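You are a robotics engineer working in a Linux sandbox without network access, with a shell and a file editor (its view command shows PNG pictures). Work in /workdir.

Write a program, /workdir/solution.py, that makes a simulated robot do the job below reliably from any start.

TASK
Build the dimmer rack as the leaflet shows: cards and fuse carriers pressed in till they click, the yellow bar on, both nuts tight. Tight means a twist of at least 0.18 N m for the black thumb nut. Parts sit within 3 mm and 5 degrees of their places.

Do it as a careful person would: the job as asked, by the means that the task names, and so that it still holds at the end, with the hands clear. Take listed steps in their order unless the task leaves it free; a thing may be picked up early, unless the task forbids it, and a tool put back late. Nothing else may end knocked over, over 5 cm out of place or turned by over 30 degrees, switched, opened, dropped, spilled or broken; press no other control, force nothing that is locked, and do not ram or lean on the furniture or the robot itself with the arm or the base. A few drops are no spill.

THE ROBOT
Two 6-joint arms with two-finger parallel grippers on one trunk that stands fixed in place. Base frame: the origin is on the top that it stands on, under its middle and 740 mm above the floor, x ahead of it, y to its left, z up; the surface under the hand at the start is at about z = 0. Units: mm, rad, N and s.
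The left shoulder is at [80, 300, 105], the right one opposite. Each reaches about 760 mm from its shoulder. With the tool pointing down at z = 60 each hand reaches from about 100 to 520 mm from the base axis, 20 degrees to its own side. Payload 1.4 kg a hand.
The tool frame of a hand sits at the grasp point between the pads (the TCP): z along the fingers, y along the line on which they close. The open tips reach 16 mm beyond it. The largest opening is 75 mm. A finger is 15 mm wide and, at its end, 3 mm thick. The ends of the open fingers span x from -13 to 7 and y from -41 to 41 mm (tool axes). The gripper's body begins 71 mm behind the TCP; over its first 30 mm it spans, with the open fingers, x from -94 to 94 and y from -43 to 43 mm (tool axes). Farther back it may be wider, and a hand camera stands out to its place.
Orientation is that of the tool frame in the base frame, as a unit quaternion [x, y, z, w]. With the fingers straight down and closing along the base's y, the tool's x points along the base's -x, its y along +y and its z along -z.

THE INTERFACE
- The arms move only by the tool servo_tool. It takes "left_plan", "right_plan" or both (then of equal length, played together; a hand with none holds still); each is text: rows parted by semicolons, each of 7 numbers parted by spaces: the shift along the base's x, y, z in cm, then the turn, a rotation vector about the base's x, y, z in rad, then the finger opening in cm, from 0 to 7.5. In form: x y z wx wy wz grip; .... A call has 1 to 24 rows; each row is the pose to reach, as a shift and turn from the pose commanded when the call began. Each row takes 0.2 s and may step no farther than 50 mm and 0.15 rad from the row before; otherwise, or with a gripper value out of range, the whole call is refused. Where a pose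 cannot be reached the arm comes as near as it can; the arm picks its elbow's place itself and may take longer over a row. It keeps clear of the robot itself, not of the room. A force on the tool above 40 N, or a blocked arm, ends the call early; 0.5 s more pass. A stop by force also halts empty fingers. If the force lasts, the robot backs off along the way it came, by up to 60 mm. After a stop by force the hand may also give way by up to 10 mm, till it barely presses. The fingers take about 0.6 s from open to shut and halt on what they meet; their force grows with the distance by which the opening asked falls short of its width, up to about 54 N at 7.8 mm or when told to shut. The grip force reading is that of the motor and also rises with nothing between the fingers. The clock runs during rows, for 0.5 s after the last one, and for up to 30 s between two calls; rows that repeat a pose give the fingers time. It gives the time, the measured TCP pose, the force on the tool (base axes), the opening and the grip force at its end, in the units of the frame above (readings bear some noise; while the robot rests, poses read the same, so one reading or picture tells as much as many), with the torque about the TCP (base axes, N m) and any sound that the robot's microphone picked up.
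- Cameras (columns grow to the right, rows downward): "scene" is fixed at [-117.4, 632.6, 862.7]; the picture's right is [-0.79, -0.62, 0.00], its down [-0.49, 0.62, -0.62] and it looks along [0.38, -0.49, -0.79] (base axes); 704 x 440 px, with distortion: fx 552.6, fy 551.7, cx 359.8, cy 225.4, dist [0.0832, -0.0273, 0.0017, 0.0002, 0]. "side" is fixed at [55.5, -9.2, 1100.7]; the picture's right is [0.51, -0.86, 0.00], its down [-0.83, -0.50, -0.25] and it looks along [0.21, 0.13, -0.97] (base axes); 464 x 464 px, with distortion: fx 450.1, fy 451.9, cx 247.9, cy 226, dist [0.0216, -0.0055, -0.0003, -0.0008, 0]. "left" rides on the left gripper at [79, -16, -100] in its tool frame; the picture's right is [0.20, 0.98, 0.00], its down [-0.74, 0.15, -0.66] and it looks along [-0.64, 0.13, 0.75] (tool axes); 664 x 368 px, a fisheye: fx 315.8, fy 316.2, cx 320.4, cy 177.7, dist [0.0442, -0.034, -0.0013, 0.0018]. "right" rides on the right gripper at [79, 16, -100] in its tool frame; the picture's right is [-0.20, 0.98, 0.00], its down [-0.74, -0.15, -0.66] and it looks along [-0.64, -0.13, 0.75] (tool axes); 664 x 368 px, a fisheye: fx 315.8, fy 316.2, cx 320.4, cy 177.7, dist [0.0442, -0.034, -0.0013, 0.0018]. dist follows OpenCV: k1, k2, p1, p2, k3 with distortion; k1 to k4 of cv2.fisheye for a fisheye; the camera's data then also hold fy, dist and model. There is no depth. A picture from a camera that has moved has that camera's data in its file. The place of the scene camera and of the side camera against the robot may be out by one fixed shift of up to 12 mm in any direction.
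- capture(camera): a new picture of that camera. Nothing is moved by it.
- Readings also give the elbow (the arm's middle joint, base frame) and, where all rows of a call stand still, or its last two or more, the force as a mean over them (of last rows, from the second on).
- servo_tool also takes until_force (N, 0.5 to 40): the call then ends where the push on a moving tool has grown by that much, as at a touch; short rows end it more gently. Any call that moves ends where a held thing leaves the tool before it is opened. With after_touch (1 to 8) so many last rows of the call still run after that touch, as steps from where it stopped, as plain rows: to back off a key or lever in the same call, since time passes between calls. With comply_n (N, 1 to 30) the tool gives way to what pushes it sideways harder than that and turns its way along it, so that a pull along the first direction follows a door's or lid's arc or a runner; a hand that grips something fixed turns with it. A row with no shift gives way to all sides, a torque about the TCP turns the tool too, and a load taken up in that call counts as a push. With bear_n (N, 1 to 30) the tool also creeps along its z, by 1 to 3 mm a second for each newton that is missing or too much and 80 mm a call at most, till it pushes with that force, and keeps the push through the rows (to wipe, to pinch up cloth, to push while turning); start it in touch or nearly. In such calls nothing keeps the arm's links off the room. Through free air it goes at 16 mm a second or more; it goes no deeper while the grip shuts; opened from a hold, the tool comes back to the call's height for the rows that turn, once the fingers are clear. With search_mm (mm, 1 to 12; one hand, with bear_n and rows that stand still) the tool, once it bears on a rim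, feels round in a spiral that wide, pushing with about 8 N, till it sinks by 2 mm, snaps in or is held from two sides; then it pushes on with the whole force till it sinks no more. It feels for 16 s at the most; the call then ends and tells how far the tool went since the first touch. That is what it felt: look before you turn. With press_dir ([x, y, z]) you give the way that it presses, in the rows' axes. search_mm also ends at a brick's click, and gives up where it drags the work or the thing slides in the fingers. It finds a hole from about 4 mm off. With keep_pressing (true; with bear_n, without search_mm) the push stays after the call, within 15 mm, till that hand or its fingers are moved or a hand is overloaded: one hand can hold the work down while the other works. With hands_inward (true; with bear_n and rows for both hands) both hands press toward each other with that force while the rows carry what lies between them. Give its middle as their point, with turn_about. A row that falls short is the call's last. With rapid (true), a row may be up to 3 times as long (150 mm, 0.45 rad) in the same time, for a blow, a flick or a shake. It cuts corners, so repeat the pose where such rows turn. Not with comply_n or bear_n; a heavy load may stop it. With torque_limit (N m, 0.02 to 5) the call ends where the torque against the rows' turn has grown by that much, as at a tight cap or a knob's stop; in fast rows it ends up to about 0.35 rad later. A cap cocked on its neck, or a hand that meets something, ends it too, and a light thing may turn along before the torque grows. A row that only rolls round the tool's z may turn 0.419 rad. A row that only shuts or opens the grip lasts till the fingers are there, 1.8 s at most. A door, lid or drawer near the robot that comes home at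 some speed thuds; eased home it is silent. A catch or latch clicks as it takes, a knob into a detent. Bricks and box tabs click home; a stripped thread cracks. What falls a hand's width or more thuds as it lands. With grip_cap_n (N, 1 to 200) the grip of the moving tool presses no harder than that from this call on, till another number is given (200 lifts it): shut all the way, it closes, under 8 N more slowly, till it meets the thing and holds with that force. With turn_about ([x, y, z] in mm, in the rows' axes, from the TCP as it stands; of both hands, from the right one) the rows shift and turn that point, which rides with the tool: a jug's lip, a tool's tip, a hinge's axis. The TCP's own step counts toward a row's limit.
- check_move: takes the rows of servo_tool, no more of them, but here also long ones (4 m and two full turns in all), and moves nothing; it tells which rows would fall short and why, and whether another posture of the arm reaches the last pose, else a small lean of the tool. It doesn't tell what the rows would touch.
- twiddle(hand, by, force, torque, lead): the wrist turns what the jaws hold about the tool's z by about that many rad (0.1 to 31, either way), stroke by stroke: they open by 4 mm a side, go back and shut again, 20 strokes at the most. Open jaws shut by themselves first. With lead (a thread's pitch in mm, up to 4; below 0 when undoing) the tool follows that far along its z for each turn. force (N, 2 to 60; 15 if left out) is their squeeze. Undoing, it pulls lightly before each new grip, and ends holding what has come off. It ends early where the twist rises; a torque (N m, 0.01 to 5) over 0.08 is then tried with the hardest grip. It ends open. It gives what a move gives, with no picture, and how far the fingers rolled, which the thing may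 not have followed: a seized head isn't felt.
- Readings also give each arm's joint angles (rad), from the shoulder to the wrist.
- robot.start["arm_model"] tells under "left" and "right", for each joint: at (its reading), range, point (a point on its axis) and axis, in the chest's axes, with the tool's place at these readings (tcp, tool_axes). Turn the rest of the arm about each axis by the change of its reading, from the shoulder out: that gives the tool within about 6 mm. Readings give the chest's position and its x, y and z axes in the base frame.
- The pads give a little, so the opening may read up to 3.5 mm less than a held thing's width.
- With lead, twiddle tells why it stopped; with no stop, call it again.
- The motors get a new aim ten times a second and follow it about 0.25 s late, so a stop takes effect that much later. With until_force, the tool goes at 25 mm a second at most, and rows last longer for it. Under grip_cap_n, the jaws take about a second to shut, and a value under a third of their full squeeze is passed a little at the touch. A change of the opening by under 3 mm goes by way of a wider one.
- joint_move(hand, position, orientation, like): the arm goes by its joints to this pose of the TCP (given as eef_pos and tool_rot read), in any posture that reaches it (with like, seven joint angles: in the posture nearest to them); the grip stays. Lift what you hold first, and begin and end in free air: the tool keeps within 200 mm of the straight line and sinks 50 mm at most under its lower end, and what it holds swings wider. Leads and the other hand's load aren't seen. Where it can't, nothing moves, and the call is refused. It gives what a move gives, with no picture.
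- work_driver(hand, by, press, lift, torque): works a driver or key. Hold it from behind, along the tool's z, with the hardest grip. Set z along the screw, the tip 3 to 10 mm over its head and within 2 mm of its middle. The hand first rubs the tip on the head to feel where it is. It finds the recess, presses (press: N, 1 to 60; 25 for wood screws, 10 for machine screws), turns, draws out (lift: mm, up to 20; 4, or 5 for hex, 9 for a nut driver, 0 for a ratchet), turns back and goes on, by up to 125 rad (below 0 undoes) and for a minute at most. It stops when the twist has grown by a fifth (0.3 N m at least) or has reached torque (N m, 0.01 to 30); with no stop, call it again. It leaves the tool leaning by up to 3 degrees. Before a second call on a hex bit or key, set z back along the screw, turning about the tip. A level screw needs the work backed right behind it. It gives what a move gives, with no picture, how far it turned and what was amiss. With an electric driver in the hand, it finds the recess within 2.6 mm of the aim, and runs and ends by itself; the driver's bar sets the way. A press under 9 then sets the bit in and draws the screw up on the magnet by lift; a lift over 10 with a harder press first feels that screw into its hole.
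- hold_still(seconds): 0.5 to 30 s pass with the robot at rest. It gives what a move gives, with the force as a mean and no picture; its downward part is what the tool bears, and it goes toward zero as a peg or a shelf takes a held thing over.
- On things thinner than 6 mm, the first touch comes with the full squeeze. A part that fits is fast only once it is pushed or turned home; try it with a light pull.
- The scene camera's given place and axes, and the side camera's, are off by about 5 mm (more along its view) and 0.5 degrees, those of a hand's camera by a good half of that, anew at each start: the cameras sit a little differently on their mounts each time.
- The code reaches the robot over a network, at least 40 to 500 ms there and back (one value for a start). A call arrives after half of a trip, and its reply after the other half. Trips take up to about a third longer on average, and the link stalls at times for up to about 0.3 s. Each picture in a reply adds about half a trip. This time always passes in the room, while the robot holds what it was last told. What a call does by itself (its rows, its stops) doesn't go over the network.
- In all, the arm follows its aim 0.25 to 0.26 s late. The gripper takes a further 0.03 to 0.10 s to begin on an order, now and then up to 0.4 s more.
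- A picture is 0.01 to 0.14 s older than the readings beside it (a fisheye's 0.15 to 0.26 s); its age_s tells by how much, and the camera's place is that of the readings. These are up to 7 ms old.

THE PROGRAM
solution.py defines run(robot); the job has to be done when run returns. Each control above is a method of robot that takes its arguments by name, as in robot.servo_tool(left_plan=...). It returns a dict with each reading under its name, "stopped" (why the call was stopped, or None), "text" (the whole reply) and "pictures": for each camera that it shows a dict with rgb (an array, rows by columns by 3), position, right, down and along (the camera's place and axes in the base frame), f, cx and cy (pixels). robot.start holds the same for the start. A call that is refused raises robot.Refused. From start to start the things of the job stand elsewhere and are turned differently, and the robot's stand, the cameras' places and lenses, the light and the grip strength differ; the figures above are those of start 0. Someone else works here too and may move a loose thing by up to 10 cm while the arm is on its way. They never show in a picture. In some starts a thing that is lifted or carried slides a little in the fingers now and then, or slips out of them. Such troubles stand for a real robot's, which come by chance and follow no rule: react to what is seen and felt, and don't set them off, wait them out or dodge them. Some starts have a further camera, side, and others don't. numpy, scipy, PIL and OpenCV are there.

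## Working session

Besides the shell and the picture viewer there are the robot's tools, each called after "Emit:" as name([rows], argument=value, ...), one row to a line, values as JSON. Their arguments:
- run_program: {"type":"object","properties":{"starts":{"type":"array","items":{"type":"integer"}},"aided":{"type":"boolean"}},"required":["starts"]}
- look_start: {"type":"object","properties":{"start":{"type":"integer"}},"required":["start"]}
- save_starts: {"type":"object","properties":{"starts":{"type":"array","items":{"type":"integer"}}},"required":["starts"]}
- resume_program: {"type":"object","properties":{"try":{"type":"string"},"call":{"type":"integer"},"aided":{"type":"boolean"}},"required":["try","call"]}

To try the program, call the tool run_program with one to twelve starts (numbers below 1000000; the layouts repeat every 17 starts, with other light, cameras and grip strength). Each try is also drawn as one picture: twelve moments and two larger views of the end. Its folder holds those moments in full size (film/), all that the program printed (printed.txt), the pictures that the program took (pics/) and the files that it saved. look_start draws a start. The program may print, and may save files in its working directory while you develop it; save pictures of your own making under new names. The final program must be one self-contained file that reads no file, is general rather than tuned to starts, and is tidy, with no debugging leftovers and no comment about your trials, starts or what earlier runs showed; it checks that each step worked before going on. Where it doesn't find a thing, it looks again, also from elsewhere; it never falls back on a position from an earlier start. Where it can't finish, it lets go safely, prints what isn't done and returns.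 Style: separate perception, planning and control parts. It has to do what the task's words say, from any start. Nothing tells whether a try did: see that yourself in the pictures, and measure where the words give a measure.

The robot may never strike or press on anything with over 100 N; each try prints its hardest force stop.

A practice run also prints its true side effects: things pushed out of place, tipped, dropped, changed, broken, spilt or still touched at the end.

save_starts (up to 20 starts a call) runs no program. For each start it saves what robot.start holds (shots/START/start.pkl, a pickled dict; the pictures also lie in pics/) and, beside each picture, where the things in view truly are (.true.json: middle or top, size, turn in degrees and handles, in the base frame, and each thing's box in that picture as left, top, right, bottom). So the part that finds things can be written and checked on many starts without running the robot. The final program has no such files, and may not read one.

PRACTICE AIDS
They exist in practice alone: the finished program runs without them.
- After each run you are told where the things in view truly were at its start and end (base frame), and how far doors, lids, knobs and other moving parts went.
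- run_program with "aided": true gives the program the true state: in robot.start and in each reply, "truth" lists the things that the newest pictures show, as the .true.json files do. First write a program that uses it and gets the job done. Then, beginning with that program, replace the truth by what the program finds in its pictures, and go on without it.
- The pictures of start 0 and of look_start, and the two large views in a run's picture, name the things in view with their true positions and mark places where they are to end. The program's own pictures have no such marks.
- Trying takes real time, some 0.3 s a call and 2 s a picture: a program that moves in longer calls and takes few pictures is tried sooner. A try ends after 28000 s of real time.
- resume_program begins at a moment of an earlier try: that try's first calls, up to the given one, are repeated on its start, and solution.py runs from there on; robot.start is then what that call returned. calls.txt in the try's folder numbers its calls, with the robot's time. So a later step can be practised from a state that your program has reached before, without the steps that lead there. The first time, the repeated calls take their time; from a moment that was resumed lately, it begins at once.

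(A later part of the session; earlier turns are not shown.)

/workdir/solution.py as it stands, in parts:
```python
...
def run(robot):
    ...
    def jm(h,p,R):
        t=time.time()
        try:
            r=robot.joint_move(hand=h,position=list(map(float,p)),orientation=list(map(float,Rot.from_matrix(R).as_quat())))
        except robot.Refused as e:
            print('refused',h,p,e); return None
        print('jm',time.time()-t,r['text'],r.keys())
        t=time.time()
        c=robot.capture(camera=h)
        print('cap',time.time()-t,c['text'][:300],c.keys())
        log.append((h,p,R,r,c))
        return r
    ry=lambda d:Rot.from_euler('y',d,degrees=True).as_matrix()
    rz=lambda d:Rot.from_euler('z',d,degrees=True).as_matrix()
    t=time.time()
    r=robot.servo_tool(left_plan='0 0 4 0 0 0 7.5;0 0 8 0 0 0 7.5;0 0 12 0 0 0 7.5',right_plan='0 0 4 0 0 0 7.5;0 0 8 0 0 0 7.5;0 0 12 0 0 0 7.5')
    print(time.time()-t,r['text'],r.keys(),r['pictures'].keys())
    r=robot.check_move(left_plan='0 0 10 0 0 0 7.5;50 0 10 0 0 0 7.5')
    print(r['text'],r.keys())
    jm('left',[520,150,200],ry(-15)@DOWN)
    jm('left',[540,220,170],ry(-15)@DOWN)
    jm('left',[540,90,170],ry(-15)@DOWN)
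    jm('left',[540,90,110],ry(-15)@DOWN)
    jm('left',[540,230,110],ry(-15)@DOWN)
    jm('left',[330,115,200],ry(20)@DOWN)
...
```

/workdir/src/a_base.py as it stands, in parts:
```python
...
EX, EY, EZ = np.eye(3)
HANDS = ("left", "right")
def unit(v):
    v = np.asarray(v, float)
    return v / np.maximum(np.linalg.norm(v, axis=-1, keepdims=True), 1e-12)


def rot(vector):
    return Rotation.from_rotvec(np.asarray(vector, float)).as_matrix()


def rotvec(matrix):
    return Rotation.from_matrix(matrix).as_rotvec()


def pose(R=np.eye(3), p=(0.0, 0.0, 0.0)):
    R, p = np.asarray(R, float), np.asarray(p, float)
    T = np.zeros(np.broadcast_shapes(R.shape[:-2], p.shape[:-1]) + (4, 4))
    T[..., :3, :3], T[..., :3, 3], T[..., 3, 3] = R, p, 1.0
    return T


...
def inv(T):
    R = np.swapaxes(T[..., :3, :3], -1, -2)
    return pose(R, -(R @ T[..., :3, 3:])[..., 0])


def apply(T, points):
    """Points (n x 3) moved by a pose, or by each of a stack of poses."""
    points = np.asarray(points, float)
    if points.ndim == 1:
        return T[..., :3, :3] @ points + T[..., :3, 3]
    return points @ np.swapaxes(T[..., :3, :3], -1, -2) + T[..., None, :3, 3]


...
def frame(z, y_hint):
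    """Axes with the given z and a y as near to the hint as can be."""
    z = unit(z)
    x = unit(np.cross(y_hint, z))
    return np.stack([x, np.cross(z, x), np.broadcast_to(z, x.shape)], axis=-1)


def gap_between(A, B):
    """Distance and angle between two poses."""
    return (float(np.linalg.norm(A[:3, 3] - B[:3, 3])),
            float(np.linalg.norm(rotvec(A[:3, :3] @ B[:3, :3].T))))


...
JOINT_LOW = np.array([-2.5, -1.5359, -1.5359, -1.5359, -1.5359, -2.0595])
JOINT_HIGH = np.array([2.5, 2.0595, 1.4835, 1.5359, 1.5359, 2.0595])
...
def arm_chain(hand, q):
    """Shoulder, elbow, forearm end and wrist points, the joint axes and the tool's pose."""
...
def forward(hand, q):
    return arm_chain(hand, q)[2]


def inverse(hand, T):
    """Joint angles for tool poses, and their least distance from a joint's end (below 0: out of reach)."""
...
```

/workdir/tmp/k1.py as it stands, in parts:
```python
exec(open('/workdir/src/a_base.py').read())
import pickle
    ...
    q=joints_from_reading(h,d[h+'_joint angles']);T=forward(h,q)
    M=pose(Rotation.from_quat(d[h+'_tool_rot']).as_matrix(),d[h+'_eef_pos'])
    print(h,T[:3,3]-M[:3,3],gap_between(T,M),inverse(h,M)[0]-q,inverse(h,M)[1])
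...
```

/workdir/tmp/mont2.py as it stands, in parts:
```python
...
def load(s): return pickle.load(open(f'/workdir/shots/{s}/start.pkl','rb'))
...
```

```bash
cd /workdir; cat > dev/explore_common.py <<'E'
import pickle
CAM_MOUNT={}
def cam_pose(p): return pose(np.stack([p['right'],p['down'],p['along']],1),p['position'])
def tool_pose(r,h): return pose(Rotation.from_quat(r[h+'_tool_rot']).as_matrix(),r[h+'_eef_pos'])
HULL=np.array([[0,41,16],[0,-41,16],[94,43,-71],[94,-43,-71],[-94,43,-71],[-94,-43,-71],[100,16,-90],[100,-16,-90],[60,0,-90],[120,0,-120]],float)
class Ex:
    def __init__(s,robot):
        s.r=robot;st=robot.start;s.log=[];s.last=st
        s.mount={h:inv(tool_pose(st,h))@cam_pose(st['pictures'][h]) for h in HANDS}
        s.cmd={h:tool_pose(st,h) for h in HANDS};s.grip={h:7.5 for h in HANDS}
        s.things=[t for t in st['truth']]
        s.home={h:np.array([(1 if h=='left' else -1)*0.35,-0.3,-0.2,1.3,0,0]) for h in HANDS}
    def q(s,h): return inverse(h,s.cmd[h])[0]
    def clear(s,h,q):
        pts,_,T=arm_chain(h,q);P=np.concatenate([apply(T,HULL),pts[...,2:,:]-[0,0,45]],-2)
        floor=np.full(P.shape[:-1],50.)
        for t in s.things:
            c=t['centre']
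            if 'card' in t['name']: floor=np.maximum(floor,np.where(np.hypot(P[...,0]-c[0],P[...,1]-c[1])<110,t['foot_top_z'][1]+20,0))
            if 'case' in t['name']: floor=np.maximum(floor,np.where((abs(P[...,0]-c[0])<120)&(abs(P[...,1]-c[1])<160),140,0))
        floor=np.maximum(floor,(P[...,0]-520)*1.4+40)
        floor=np.maximum(floor,np.where((P[...,0]<130),220,0))
        return (P[...,2]-floor).min(-1)
    def path(s,h,qs):
        rows=[];q0=s.q(h)
        for q1 in qs:
            for n in range(1,60):
                T=forward(h,np.linspace(q0,q1,n+1))
                g=np.array([gap_between(T[i],T[i+1]) for i in range(n)])
                if g[:,0].max()<48 and g[:,1].max()<0.14: break
            rows+=list(T[1:]);q0=q1
        s.rows(h,rows)
    def rows(s,h,rows,**kw):
        for i in range(0,len(rows),24):
            C=s.cmd[h];part=rows[i:i+24]
            txt=';'.join(' '.join('%.4f'%v for v in [*(T[:3,3]-C[:3,3])/10,*rotvec(T[:3,:3]@C[:3,:3].T),s.grip[h]]) for T in part)
            r=s.r.servo_tool(**{h+'_plan':txt},**kw);s.cmd[h]=part[-1];s.last=r
            odd=[k for k in r if 'reach' in k]
            if r['stopped'] or odd: print('STOP',r['stopped'],[r[k] for k in odd])
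        return r
    def goto(s,h,q):
        q0=s.q(h)
        if s.clear(h,np.linspace(q0,q,30)).min()>min(0,s.clear(h,q0))-5: return s.path(h,[q])
        for up in (0.15,0.3,0.5,0.7):
            d=np.array([0,-up,-up*.3,0,0,0])
            a,b=np.clip(q0+d,JOINT_LOW+.05,JOINT_HIGH-.05),np.clip(q+d,JOINT_LOW+.05,JOINT_HIGH-.05)
            if s.clear(h,np.linspace(a,b,30)).min()>5: break
        s.path(h,[a,b,q])
    def view(s,h,target,az,el,dist,rng=np.random.default_rng(0)):
        n=6000
        d0=-np.array([np.cos(el)*np.cos(az),np.cos(el)*np.sin(az),np.sin(el)])
        d=unit(d0+rng.normal(0,.2,(n,3)));D=dist*np.exp(rng.normal(0,.15,n))
        ray=unit(np.stack([rng.normal(0,.15,n),rng.uniform(-.36,-.22,n),np.ones(n)],1))
        R=frame(d,rng.normal(0,1,(n,3)))@np.swapaxes(frame(ray,EY),1,2)
        T=pose(R,np.array(target)-d*D[:,None])@inv(s.mount[h])
        q,m=inverse(h,T);ok=(m>0.06)&(s.clear(h,q)>0)
        if not ok.any(): print('no view',h,target,az,el);return
        cost=np.linalg.norm(d-d0,axis=1)*2+abs(np.log(D/dist))*2+abs(ray[:,0])
        i=np.argmin(np.where(ok,cost,1e9));s.goto(h,q[i]);s.snap(h)
    def snap(s,h,cam=None):
        c=s.r.capture(camera=cam or h)
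        s.log.append(dict(hand=h,cam=cam or h,pic=c['pictures'][cam or h],reading={k:v for k,v in s.last.items() if k not in('pictures','text','truth')},cmd=s.cmd[h],truth=c.get('truth')))
    def save(s): pickle.dump(s.log,open('log.pkl','wb'))
E
cat > dev/ex1.py <<'E'
def run(robot):
    t0=time.time()
    e=Ex(robot);D=math.radians
    for h in HANDS: e.goto(h,e.home[h])
    e.snap('left','scene');e.snap('left','side')
    get=lambda n:[t['centre'] for t in e.things if t['name']==n]
    lf=np.array(get('leaflet')[0]);rk=np.array(get('dimmer rack case')[0])
    for dy,dz in((0,0),(100,40),(-100,40),(100,-50),(-100,-50)): e.view('left',lf+[dz*.7,dy,dz],D(180),D(38),300 if dy==0 else 200)
    for az,el,dist in ((180,85,260),(180,55,260),(130,50,260),(90,55,260),(30,65,260),(180,80,170)): e.view('left',rk+[10,0,10],D(az),D(el),dist)
    for dy in(-90,90):
        e.view('left',rk+[0,dy,40],D(160),D(70),150)
    e.view('left',rk+[-60,0,-30],D(150),D(65),200)
    for c in get('power card'):
        for az,el in((90,40),(180,45),(-90,50),(130,80)): e.view('left',c,D(az),D(el),190)
    for c in get('triac card'):
        if c[1]>0:
            for az,el in((90,50),(180,50),(130,85)): e.view('left',c,D(az),D(el),180)
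    e.view('left',get('locking bar')[0],D(90),D(70),220)
    e.goto('left',e.home['left'])
    for c in get('control card'):
        for az,el in((-90,45),(180,50),(-130,85)): e.view('right',c,D(az),D(el),180)
    for c in get('triac card'):
        if c[1]<0:
            for az,el in((-90,50),(90,55),(0,70)): e.view('right',c,D(az),D(el),180)
    for c in get('fuse carrier'):
        for az,el in((-90,45),(-120,80)): e.view('right',c,D(az),D(el),150)
    for c in get('black thumb nut'):
        for az,el in((-90,45),(-120,80)): e.view('right',c,D(az),D(el),150)
    for az,el,dist in ((-130,50,260),(-90,55,260),(-40,65,260)): e.view('right',rk+[10,0,10],D(az),D(el),dist)
    e.save();print(len(e.log),time.time()-t0)
E
cat src/a_base.py dev/explore_common.py dev/ex1.py > solution.py
```

```text
(no output)
```

Emit:
run_program(starts=[0,12], aided=true)

```text
start 0: the program ran to its end; ended at 195 s after 105 calls; force stops 0; side effects: none; picture: runs/004_start0/film.png
truly, at the start (base frame, mm): locking bar middle [255.0, 367.0, 23.0], turned -90.0 degrees; power card middle [370.0, 364.0, 60.0], turned -90.0 degrees; triac card middle [365.0, 481.0, 20.0], turned 151.0 degrees; control card middle [348.0, -69.0, 36.0], turned -154.0 degrees; triac card middle [231.0, -231.0, 28.0], turned 7.0 degrees; triac card middle [414.0, 314.0, 43.0], turned 90.0 degrees; fuse carrier middle [179.0, 76.0, 20.0], turned 116.0 degrees; fuse carrier middle [158.0, -37.0, 20.0], turned 29.0 degrees; fuse carrier middle [232.0, -84.0, 16.0], turned 90.0 degrees; black thumb nut middle [252.0, -341.0, 8.0], turned -17.0 degrees; black thumb nut middle [470.0, 109.0, 16.0], turned 91.0 degrees; dimmer rack case middle [325.0, 115.0, 66.0], turned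 -90.0 degrees; rack kitting board middle [375.0, 115.0, 22.0], turned -90.0 degrees; leaflet middle [660.0, 159.0, 133.0], turned -96.0 degrees
truly, at the end (base frame, mm): locking bar middle [255.0, 367.0, 23.0], turned -90.0 degrees; power card middle [370.0, 364.0, 60.0], turned -90.0 degrees; triac card middle [365.0, 480.0, 20.0], turned 151.0 degrees; control card middle [336.0, -83.0, 58.0], turned 70.0 degrees; triac card middle [231.0, -231.0, 28.0], turned 7.0 degrees; triac card middle [414.0, 314.0, 43.0], turned 90.0 degrees; fuse carrier middle [179.0, 76.0, 20.0], turned 116.0 degrees; fuse carrier middle [158.0, -37.0, 20.0], turned 29.0 degrees; fuse carrier middle [232.0, -84.0, 16.0], turned 90.0 degrees; black thumb nut middle [252.0, -341.0, 8.0], turned -17.0 degrees; black thumb nut middle [470.0, 109.0, 16.0], turned 91.0 degrees; dimmer rack case middle [325.0, 115.0, 66.0], turned -90.0 degrees; rack kitting board middle [375.0, 115.0, 22.0], turned -90.0 degrees
no view right [179.0, 76.0, 20.0] -2.0943951023931953 1.3962634015954636
STOP stopped in row 6 (right hand): the arm was blocked (forearm on something outside); the commanded pose is now the measured one []
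STOP None ['row 20 (row 20: joint 6 at its end (1 is at the shoulder); short by 12.0 mm and 0.122 rad)']
STOP None ['row 1 (row 1: joint 6 at its end (1 is at the shoulder); short by 11.0 mm and 0.122 rad)']
STOP None ['row 1 (row 1: joint 6 at its end (1 is at the shoulder); short by 12.0 mm and 0.052 rad)']
STOP None ['row 1 (row 1: joint 6 at its end (1 is at the shoulder); short by 15.0 mm and 0.07 rad)']
STOP None ['row 14 (row 14: joint 4 at its end (1 is at the shoulder); short by 3.0 mm and 0.14 rad)']
STOP None ['row 10 (row 10: joint 4 at its end (1 is at the shoulder); short by 12.0 mm and 0.14 rad)']
STOP None ['row 1 (row 1: joint 4 at its end (1 is at the shoulder); short by 10.0 mm and 0.122 rad)']
STOP None ['row 1 (row 1: joint 4 at its end (1 is at the shoulder); short by 33.0 mm and 0.087 rad)']
STOP None ['row 1 (row 1: joint 4 at its end (1 is at the shoulder); short by 4.0 mm and 0.035 rad)']
STOP None ['row 1 (row 1: joint 4 at its end (1 is at the shoulder); short by 6.0 mm and 0.105 rad)']
45 187.5156488418579

start 12: the program ran to its end; ended at 239 s after 103 calls; force stops 0; side effects: none; picture: runs/004_start12/film.png
truly, at the start (base frame, mm): locking bar middle [255.0, 267.0, 23.0], turned -90.0 degrees; power card middle [370.0, 264.0, 60.0], turned -90.0 degrees; triac card middle [478.0, 283.0, 20.0], turned 116.0 degrees; control card middle [472.0, -180.0, 16.0], turned -160.0 degrees; triac card middle [125.0, -65.0, 12.0], turned -179.0 degrees; triac card middle [333.0, 410.0, 17.0], turned -76.0 degrees; fuse carrier middle [248.0, -413.0, 20.0], turned 162.0 degrees; fuse carrier middle [330.0, -216.0, 28.0], turned -139.0 degrees; fuse carrier middle [365.0, -133.0, 28.0], turned 110.0 degrees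; black thumb nut middle [159.0, -250.0, 8.0], turned -143.0 degrees; black thumb nut middle [401.0, -342.0, 16.0], turned 81.0 degrees; dimmer rack case middle [325.0, 15.0, 66.0], turned -90.0 degrees; rack kitting board middle [375.0, 15.0, 22.0], turned -90.0 degrees; leaflet middle [667.0, 21.0, 133.0], turned -88.0 degrees; scrap tray middle [245.0, 695.0, 13.0], turned -92.0 degrees
truly, at the end (base frame, mm): locking bar middle [255.0, 267.0, 23.0], turned -90.0 degrees; power card middle [370.0, 264.0, 60.0], turned -90.0 degrees; triac card middle [478.0, 283.0, 20.0], turned 116.0 degrees; control card middle [472.0, -180.0, 16.0], turned -160.0 degrees; triac card middle [125.0, -65.0, 12.0], turned -179.0 degrees; triac card middle [333.0, 410.0, 17.0], turned -76.0 degrees; fuse carrier middle [248.0, -413.0, 20.0], turned 162.0 degrees; fuse carrier middle [330.0, -216.0, 28.0], turned -139.0 degrees; fuse carrier middle [365.0, -133.0, 28.0], turned 110.0 degrees; black thumb nut middle [159.0, -250.0, 8.0], turned -143.0 degrees; black thumb nut middle [401.0, -342.0, 16.0], turned 81.0 degrees; dimmer rack case middle [325.0, 15.0, 66.0], turned -90.0 degrees; rack kitting board middle [375.0, 15.0, 22.0], turned -90.0 degrees; leaflet middle [667.0, 21.0, 133.0], turned -88.0 degrees; scrap tray middle [245.0, 695.0, 13.0], turned -92.0 degrees
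no view right [125.0, -65.0, 12.0] -1.5707963267948966 0.8726646259971648
no view right [125.0, -65.0, 12.0] 1.5707963267948966 0.9599310885968813
44 206.0928213596344
```

```bash
ls /workdir/runs
```

```text
003_start0
004_start0
004_start12
```

```bash
cd /workdir; cat > dev/sheet.py <<'E'
import pickle,cv2,numpy as np,sys
# usage: sheet.py run idx,idx,... [cols] [scale]
L=pickle.load(open(f'/workdir/runs/{sys.argv[1]}/log.pkl','rb'))
idx=eval('list('+sys.argv[2]+')');cols=int(sys.argv[3]) if len(sys.argv)>3 else 2;sc=float(sys.argv[4]) if len(sys.argv)>4 else 1
ims=[]
for i in idx:
    im=cv2.resize(L[i]['pic']['rgb'][::-1,::-1,::-1].copy(),(int(664*sc),int(368*sc)),interpolation=cv2.INTER_AREA if sc<1 else cv2.INTER_CUBIC)
    cv2.putText(im,str(i),(5,22),0,.7,(0,255,255),2);ims.append(im)
while len(ims)%cols: ims.append(np.zeros_like(ims[0]))
cv2.imwrite('/workdir/tmp/a.png',np.vstack([np.hstack(ims[i:i+cols]) for i in range(0,len(ims),cols)]))
E
python3 dev/sheet.py 004_start0 "range(2,10)"
```

```text
(no output)
```

View /workdir/tmp/a.png

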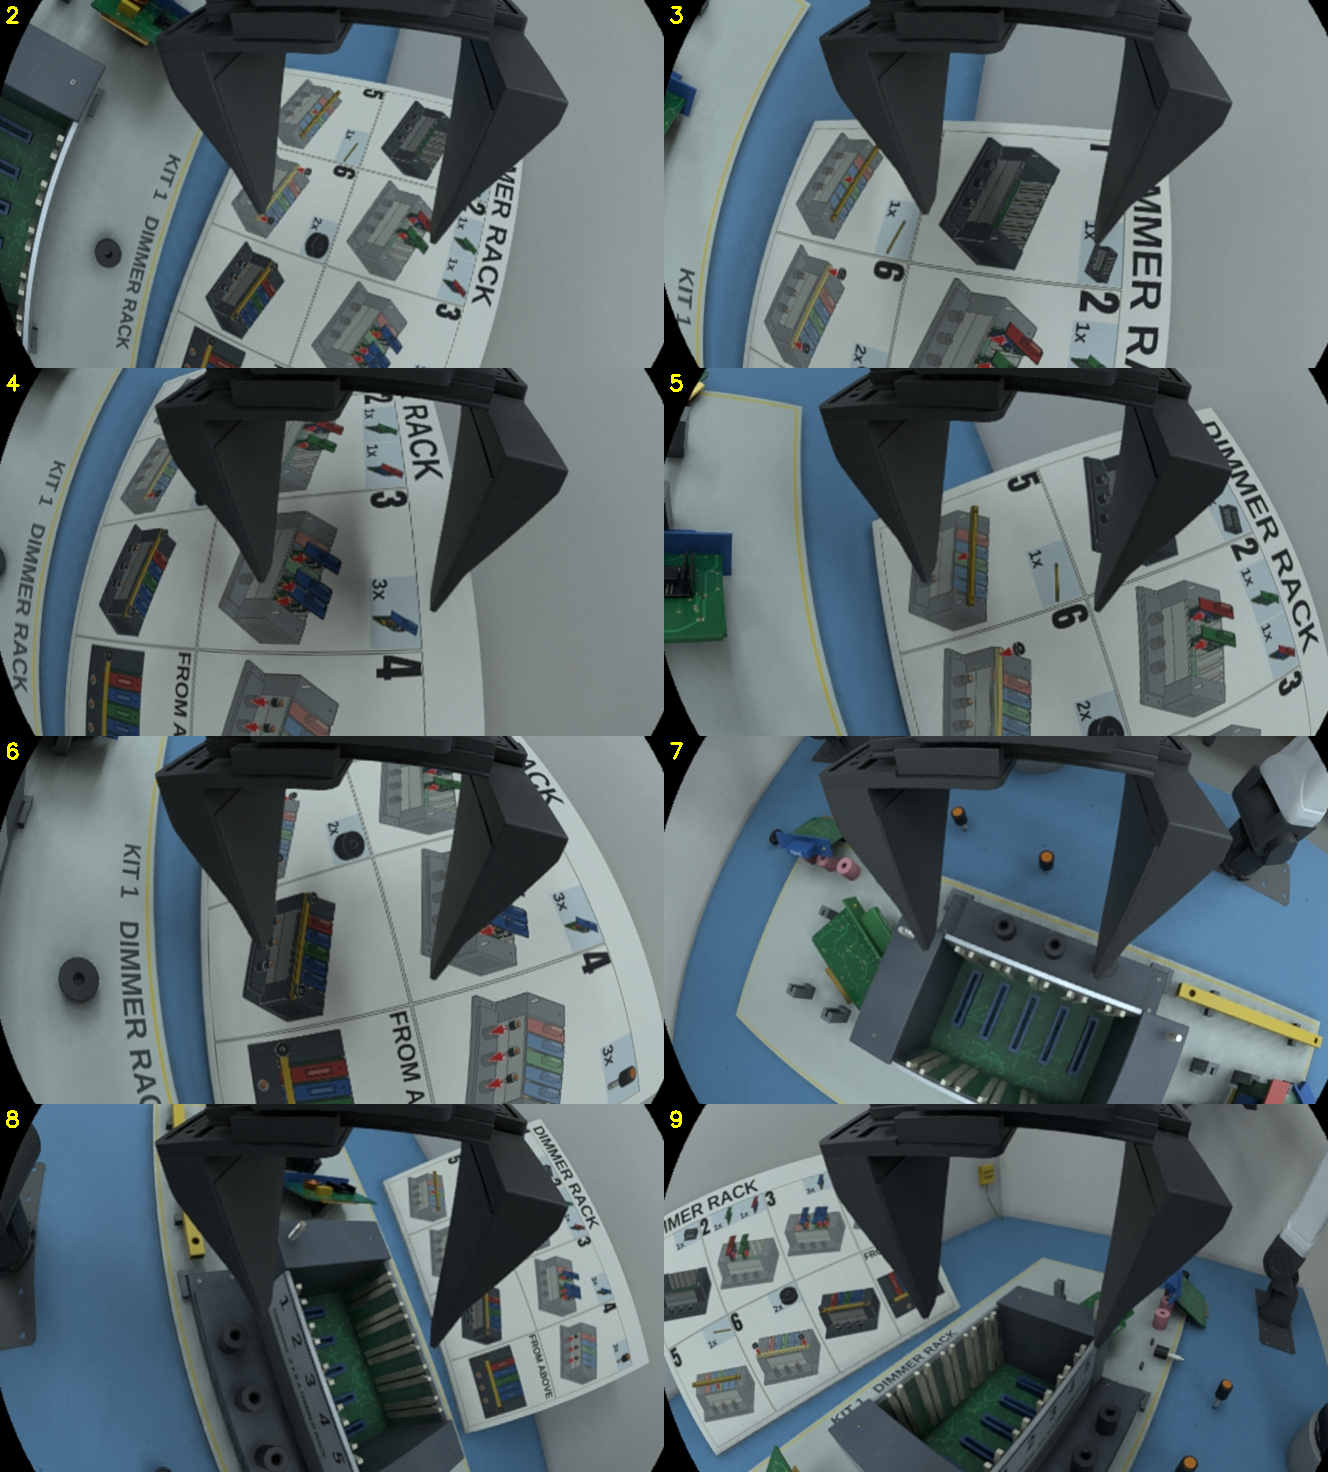

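```bash
cd /workdir; python3 dev/sheet.py 004_start0 "range(10,20)"; cp tmp/a.png tmp/b.png;  python3 dev/sheet.py 004_start0 "range(20,30)"
```

```text
(no output)
```

View /workdir/tmp/b.png

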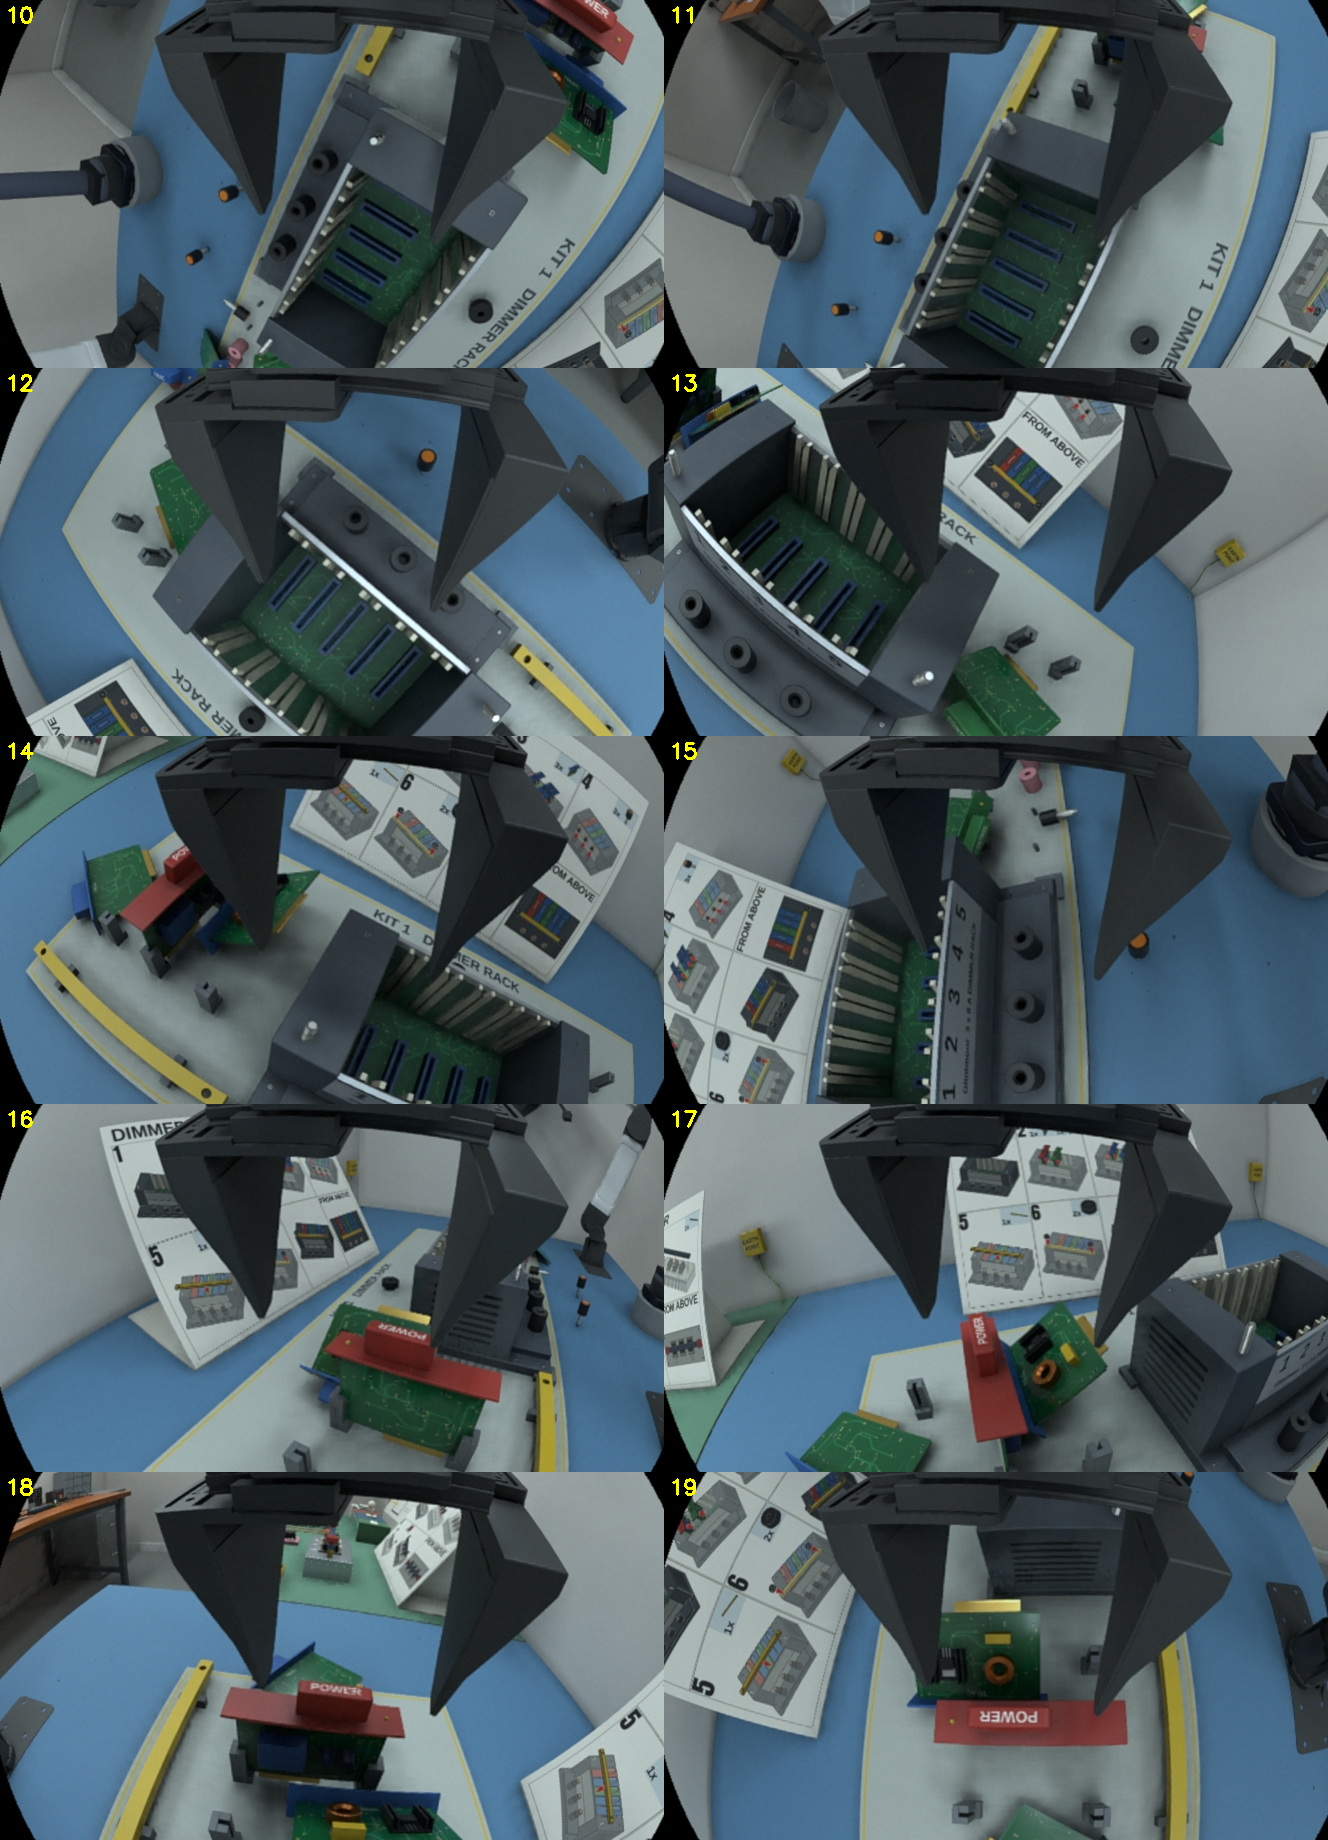

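View /workdir/tmp/a.png

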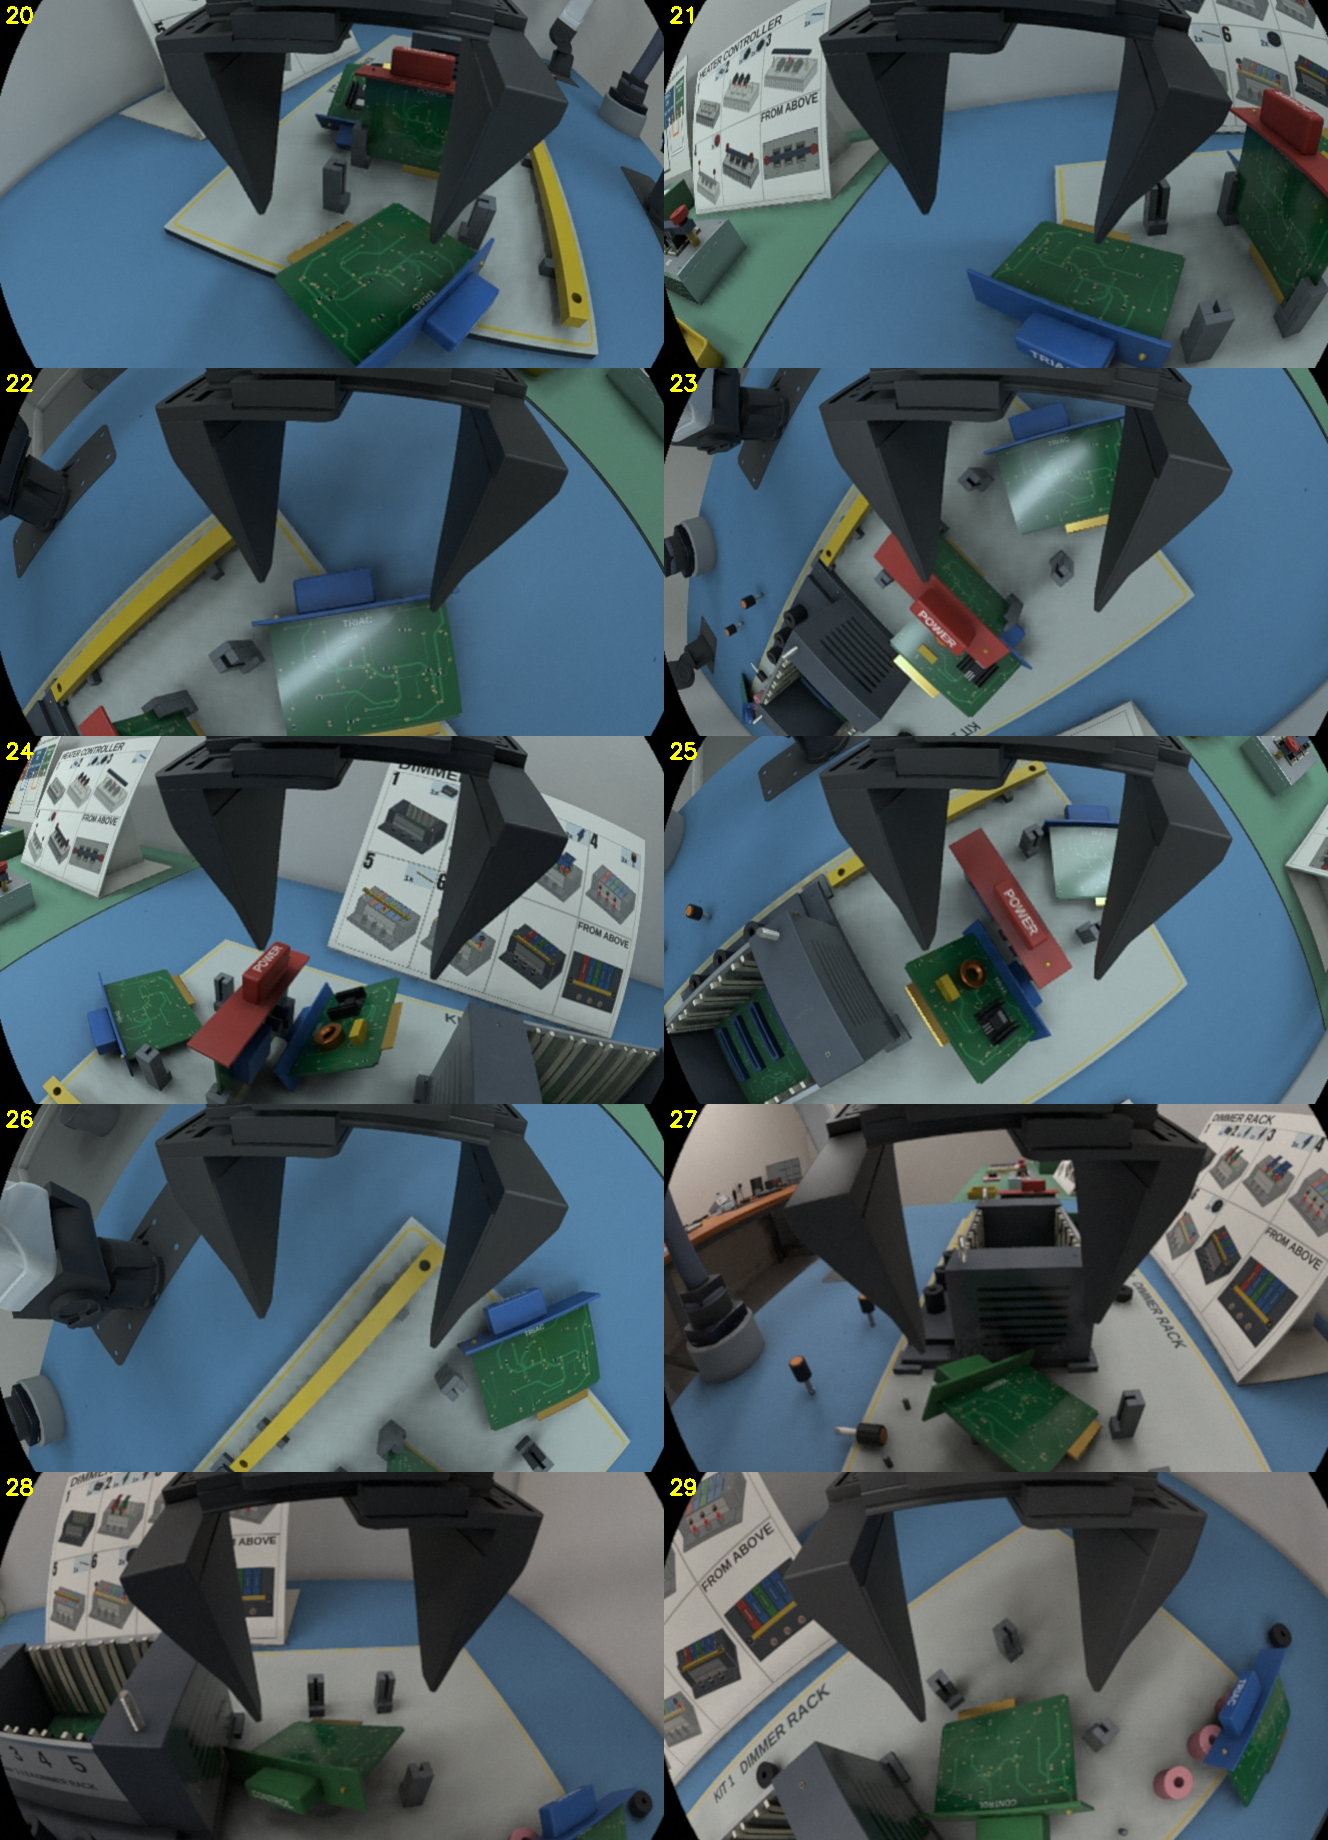

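```bash
cd /workdir; cat > tmp/z.py <<'E'
exec(open('/workdir/src/a_base.py').read())
import pickle
def proj(p,X):
    R=np.stack([p['right'],p['down'],p['along']],1);c=(np.atleast_2d(X)-p['position'])@R
    r=np.hypot(c[:,0],c[:,1]);th=np.arctan2(r,c[:,2]);k=p['dist']
    d=th*(1+k[0]*th**2+k[1]*th**4+k[2]*th**6+k[3]*th**8)/r
    return np.stack([p['cx']+p['f']*c[:,0]*d,p['cy']+p['fy']*c[:,1]*d],1)
ims=[]
for run in('004_start12','004_start0'):
  L=pickle.load(open(f'runs/{run}/log.pkl','rb'))
  for i,e in enumerate(L):
    if e['cam'] not in HANDS: continue
    for t in e['truth']:
        if t['name'] in('fuse carrier','black thumb nut'):
            D=np.linalg.norm(t['centre']-e['pic']['position']);u,v=proj(e['pic'],np.array(t['centre']))[0].astype(int)
            if D<175 and 60<u<600 and 30<v<130:
                im=cv2.getRectSubPix(e['pic']['rgb'],(110,110),(float(u),float(v)))[::-1,::-1,::-1]
                im=cv2.resize((255*(im/255.)**.7).astype(np.uint8),(330,330),interpolation=cv2.INTER_CUBIC);cv2.putText(im,f'{run[4:]} {i} {D:.0f}',(5,20),0,.5,(0,255,255),1);ims.append(im)
print(len(ims));ims=ims[::max(1,len(ims)//12)][:12]
while len(ims)%4: ims.append(np.zeros_like(ims[0]))
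cv2.imwrite('tmp/a.png',np.vstack([np.hstack(ims[i:i+4]) for i in range(0,len(ims),4)]))
E
python3 tmp/z.py
```

```text
6
```

View /workdir/tmp/a.png

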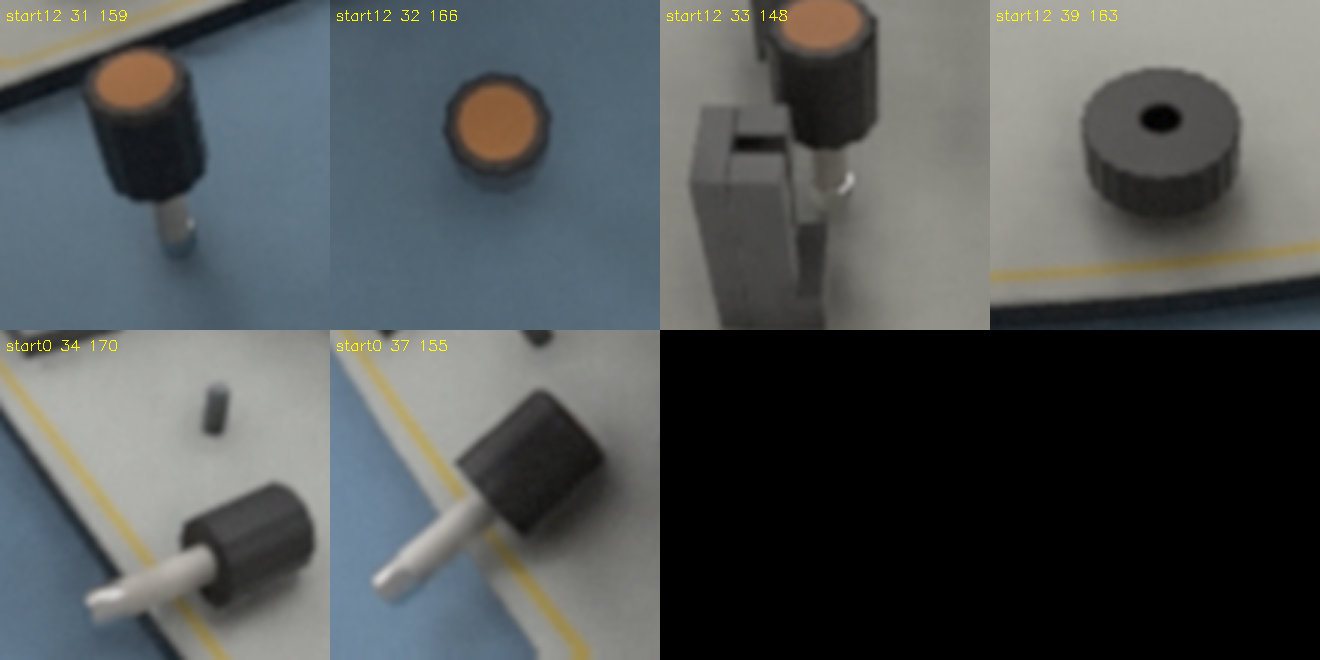

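```bash
cd /workdir; cat > dev/ba.py <<'E'
exec(open('/workdir/src/a_base.py').read())
import pickle,sys,itertools
import scipy.sparse as sp, scipy.sparse.linalg as spl
np.set_printoptions(precision=2,suppress=True,linewidth=160)
K=dict(f=315.8,fy=316.2,cx=320.4,cy=177.7,dist=[0.0442,-0.034,-0.0013,0.0018])
def cproj(c):
    r=np.hypot(c[...,0],c[...,1])+1e-9;th=np.arctan2(r,c[...,2]);k=K['dist']
    d=th*(1+k[0]*th**2+k[1]*th**4+k[2]*th**6+k[3]*th**8)/r
    return np.stack([K['cx']+K['f']*c[...,0]*d,K['cy']+K['fy']*c[...,1]*d],-1)
def rays(uv):
    uv=np.asarray(uv,float);x=(uv[...,0]-K['cx'])/K['f'];y=(uv[...,1]-K['cy'])/K['fy'];d=np.hypot(x,y)+1e-9;th=d.copy();k=K['dist']
    for _ in range(10): th=d/(1+k[0]*th**2+k[1]*th**4+k[2]*th**6+k[3]*th**8)
    return np.stack([x/d*np.sin(th),y/d*np.sin(th),np.cos(th)],-1)
def cam_pose(p):
    U,_,V=np.linalg.svd(np.stack([p['right'],p['down'],p['along']],1));return pose(U@V,p['position'])
def ortho(rgb,T,origin,ax,ay,w,h,s):
    u,v=np.meshgrid(np.arange(int(w*s))/s,np.arange(int(h*s))/s)
    X=np.asarray(origin,float)+u[...,None]*ax+v[...,None]*ay
    c=apply(inv(T),X.reshape(-1,3));m=cproj(c).reshape(*u.shape,2).astype(np.float32)
    m[(c[:,2]<0.3*np.linalg.norm(c,axis=1)).reshape(u.shape)]=-10
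    return cv2.remap(rgb,m,None,cv2.INTER_CUBIC),m
if __name__=='__main__':
    run=sys.argv[1];L=pickle.load(open(f'/workdir/runs/{run}/log.pkl','rb'))
    ids=[i for i,e in enumerate(L) if e['cam'] in HANDS];T0={i:cam_pose(L[i]['pic']) for i in ids}
    mask={}
    for h in HANDS:
        st=np.stack([L[i]['pic']['rgb'].max(2) for i in ids if L[i]['cam']==h]);m=(np.percentile(st,90,axis=0)<95).astype(np.uint8)
        mask[h]=(1-cv2.dilate(m,np.ones((9,9))))*255
    sift=cv2.SIFT_create(contrastThreshold=0.015);F={}
    for i in ids:
        rgb=L[i]['pic']['rgb'];g=(255*(cv2.cvtColor(rgb,cv2.COLOR_RGB2GRAY)/255.)**.7).astype(np.uint8)
        P=[];Dd=[]
        planes=[([560,640,8],-EX*0-EY,-EX,1280,500,1.3)]
        lf=[t for e in L for t in e['truth'] if t['name']=='leaflet'][0];c=np.array(lf['centre']);a=np.radians(lf['yaw']);ax=np.array([np.cos(a),np.sin(a),0]);n=np.cross(EZ,ax)
        dn=-unit(n*186+EZ*265);planes.append((c-ax*220-dn*170,ax,dn,440,340,1.6))
        for pl in planes:
            o,m=ortho(g,T0[i],*pl);mk=cv2.erode(cv2.remap(mask[L[i]['cam']],m,None,cv2.INTER_NEAREST),np.ones((7,7)))
            kp,d=sift.detectAndCompute(o,mk)
            if len(kp):
                xy=np.array([k.pt for k in kp],np.float32)-0.25
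                X=np.asarray(pl[0])+(xy[:,:1]*pl[1]+xy[:,1:]*pl[2])/pl[5]
                P.append(cproj(apply(inv(T0[i]),X)));Dd.append(np.sqrt(d/d.sum(1,keepdims=True)))
        F[i]=(np.concatenate(P),np.concatenate(Dd).astype(np.float32))
    par={}
    def find(a):
        while par.setdefault(a,a)!=a: a=par[a]
        return a
    for i,j in itertools.combinations(ids,2):
        S=F[i][1]@F[j][1].T;b=S.argmax(1);S2=np.partition(S,-2,axis=1)[:,-2:]
        ok=(np.sqrt(np.maximum(2-2*S2[:,1],0))<.75*np.sqrt(np.maximum(2-2*S2[:,0],0)))&(S.argmax(0)[b]==np.arange(len(b)))
        a=np.where(ok)[0];b=b[ok]
        ra,rb=rays(F[i][0][a]),rays(F[j][0][b]);wa,wb=ra@T0[i][:3,:3].T,rb@T0[j][:3,:3].T
        base=T0[j][:3,3]-T0[i][:3,3];nn=unit(np.cross(wa,base));ok=abs((nn*wb).sum(1))<.12
        a,b,ra,rb=a[ok],b[ok],ra[ok],rb[ok]
        if len(a)<14: continue
        E,inl=cv2.findEssentialMat(ra[:,:2]/ra[:,2:],rb[:,:2]/rb[:,2:],np.eye(3),cv2.RANSAC,.999,.004)
        if inl is None or inl.sum()<12: continue
        for x,y in zip(a[inl[:,0]>0],b[inl[:,0]>0]): par[find((i,x))]=find((j,y))
    tr={}
    for k in list(par): tr.setdefault(find(k),[]).append(k)
    tr=[t for t in tr.values() if len(t)>=3 and len({i for i,_ in t})==len(t)]
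    ci=np.array([ids.index(i) for t in tr for i,_ in t]);pi=np.array([n for n,t in enumerate(tr) for _ in t]);uv=np.array([F[i][0][k] for t in tr for i,k in t])
    Tp=np.array([T0[i] for i in ids]);T=Tp.copy()
    w=(T[ci,:3,:3]@rays(uv)[...,None])[...,0];M=np.eye(3)-w[:,:,None]*w[:,None,:]
    A=np.zeros((len(tr),3,3));B=np.zeros((len(tr),3));np.add.at(A,pi,M);np.add.at(B,pi,(M@T[ci,:3,3:])[...,0])
    X=np.linalg.solve(A+1e-3*np.eye(3),(B+1e-3*np.array([400,0,30]))[...,None])[...,0]
    def res(T,X): return cproj((np.swapaxes(T[ci,:3,:3],1,2)@(X[pi]-T[ci,:3,3])[...,None])[...,0])-uv
    def step(T,d): return pose(rot(d[:,3:]/300)@T[:,:3,:3],T[:,:3,3]+d[:,:3])
    nc=len(ids)
    for it,sc in enumerate([20,10,10,5,5,3,3,2,2,1,1,1,.7,.7,.5,.5,.5,.5,.5,.5]):
        r=res(T,X);W=1/np.sqrt(1+(r**2).sum(1)/sc**2)
        rows=[];cols=[];vals=[];n=len(ci)
        for k in range(9):
            if k<6: d=np.zeros((nc,6));d[:,k]=1e-3;J=(res(step(T,d),X)-r)*1e3;c=ci*6+k
            else: J=(res(T,X+1e-3*np.eye(3)[k-6])-r)*1e3;c=nc*6+pi*3+k-6
            rows.append(np.arange(2*n));cols.append(np.repeat(c,2));vals.append((J*W[:,None]).ravel())
        J=sp.csr_matrix((np.concatenate(vals),(np.concatenate(rows),np.concatenate(cols))),shape=(2*n,nc*6+3*len(X)))
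        pr=np.concatenate([T[:,:3,3]-Tp[:,:3,3],300*rotvec(T[:,:3,:3]@np.swapaxes(Tp[:,:3,:3],1,2))],1).ravel()
        pw=np.tile([.05]*3+[.02]*3,nc)**2
        H=(J.T@J+sp.diags(np.concatenate([pw,np.full(3*len(X),1e-4)]))).tocsc();g=J.T@(r*W[:,None]).ravel();g[:nc*6]+=pw*pr
        d=-spl.spsolve(H,g);T=step(T,d[:nc*6].reshape(-1,6));X=X+d[nc*6:].reshape(-1,3)
    e=np.linalg.norm(res(T,X),axis=1);print(len(tr),len(ci),np.median(e),(e<1).mean())
    good=np.bincount(ci[e<1],minlength=nc);print(dict(zip(ids,good.tolist())))
    pickle.dump(dict(ids=ids,T=T,Tp=Tp,X=X,good=good,ci=ci,pi=pi,uv=uv,e=e),open(f'/workdir/runs/{run}/ba.pkl','wb'))
E
time python3 dev/ba.py 004_start12; python3 dev/ba.py 004_start0
```

```text
1976 9727 0.17570140054721844 0.9202220623008122
{2: 558, 3: 325, 4: 402, 5: 446, 6: 404, 7: 79, 8: 500, 9: 568, 10: 189, 11: 263, 12: 513, 13: 237, 14: 446, 15: 636, 16: 163, 17: 188, 18: 76, 19: 484, 20: 251, 21: 230, 22: 18, 23: 5, 24: 382, 25: 14, 26: 8, 27: 75, 28: 192, 29: 76, 30: 32, 31: 0, 32: 0, 33: 137, 34: 31, 35: 240, 36: 165, 37: 30, 38: 0, 39: 9, 40: 3, 41: 66, 42: 352, 43: 158}
1800 8982 0.18182528052611005 0.9180583389000223
{2: 481, 3: 233, 4: 323, 5: 227, 6: 223, 7: 70, 8: 332, 9: 486, 10: 197, 11: 128, 12: 133, 13: 169, 14: 342, 15: 285, 16: 165, 17: 218, 18: 101, 19: 261, 20: 43, 21: 114, 22: 28, 23: 35, 24: 376, 25: 29, 26: 65, 27: 283, 28: 96, 29: 223, 30: 45, 31: 9, 32: 49, 33: 0, 34: 91, 35: 6, 36: 174, 37: 6, 38: 325, 39: 332, 40: 287, 41: 62, 42: 384, 43: 392, 44: 418}
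real	0m49.601s
user	1m5.576s
sys	0m3.950s
```

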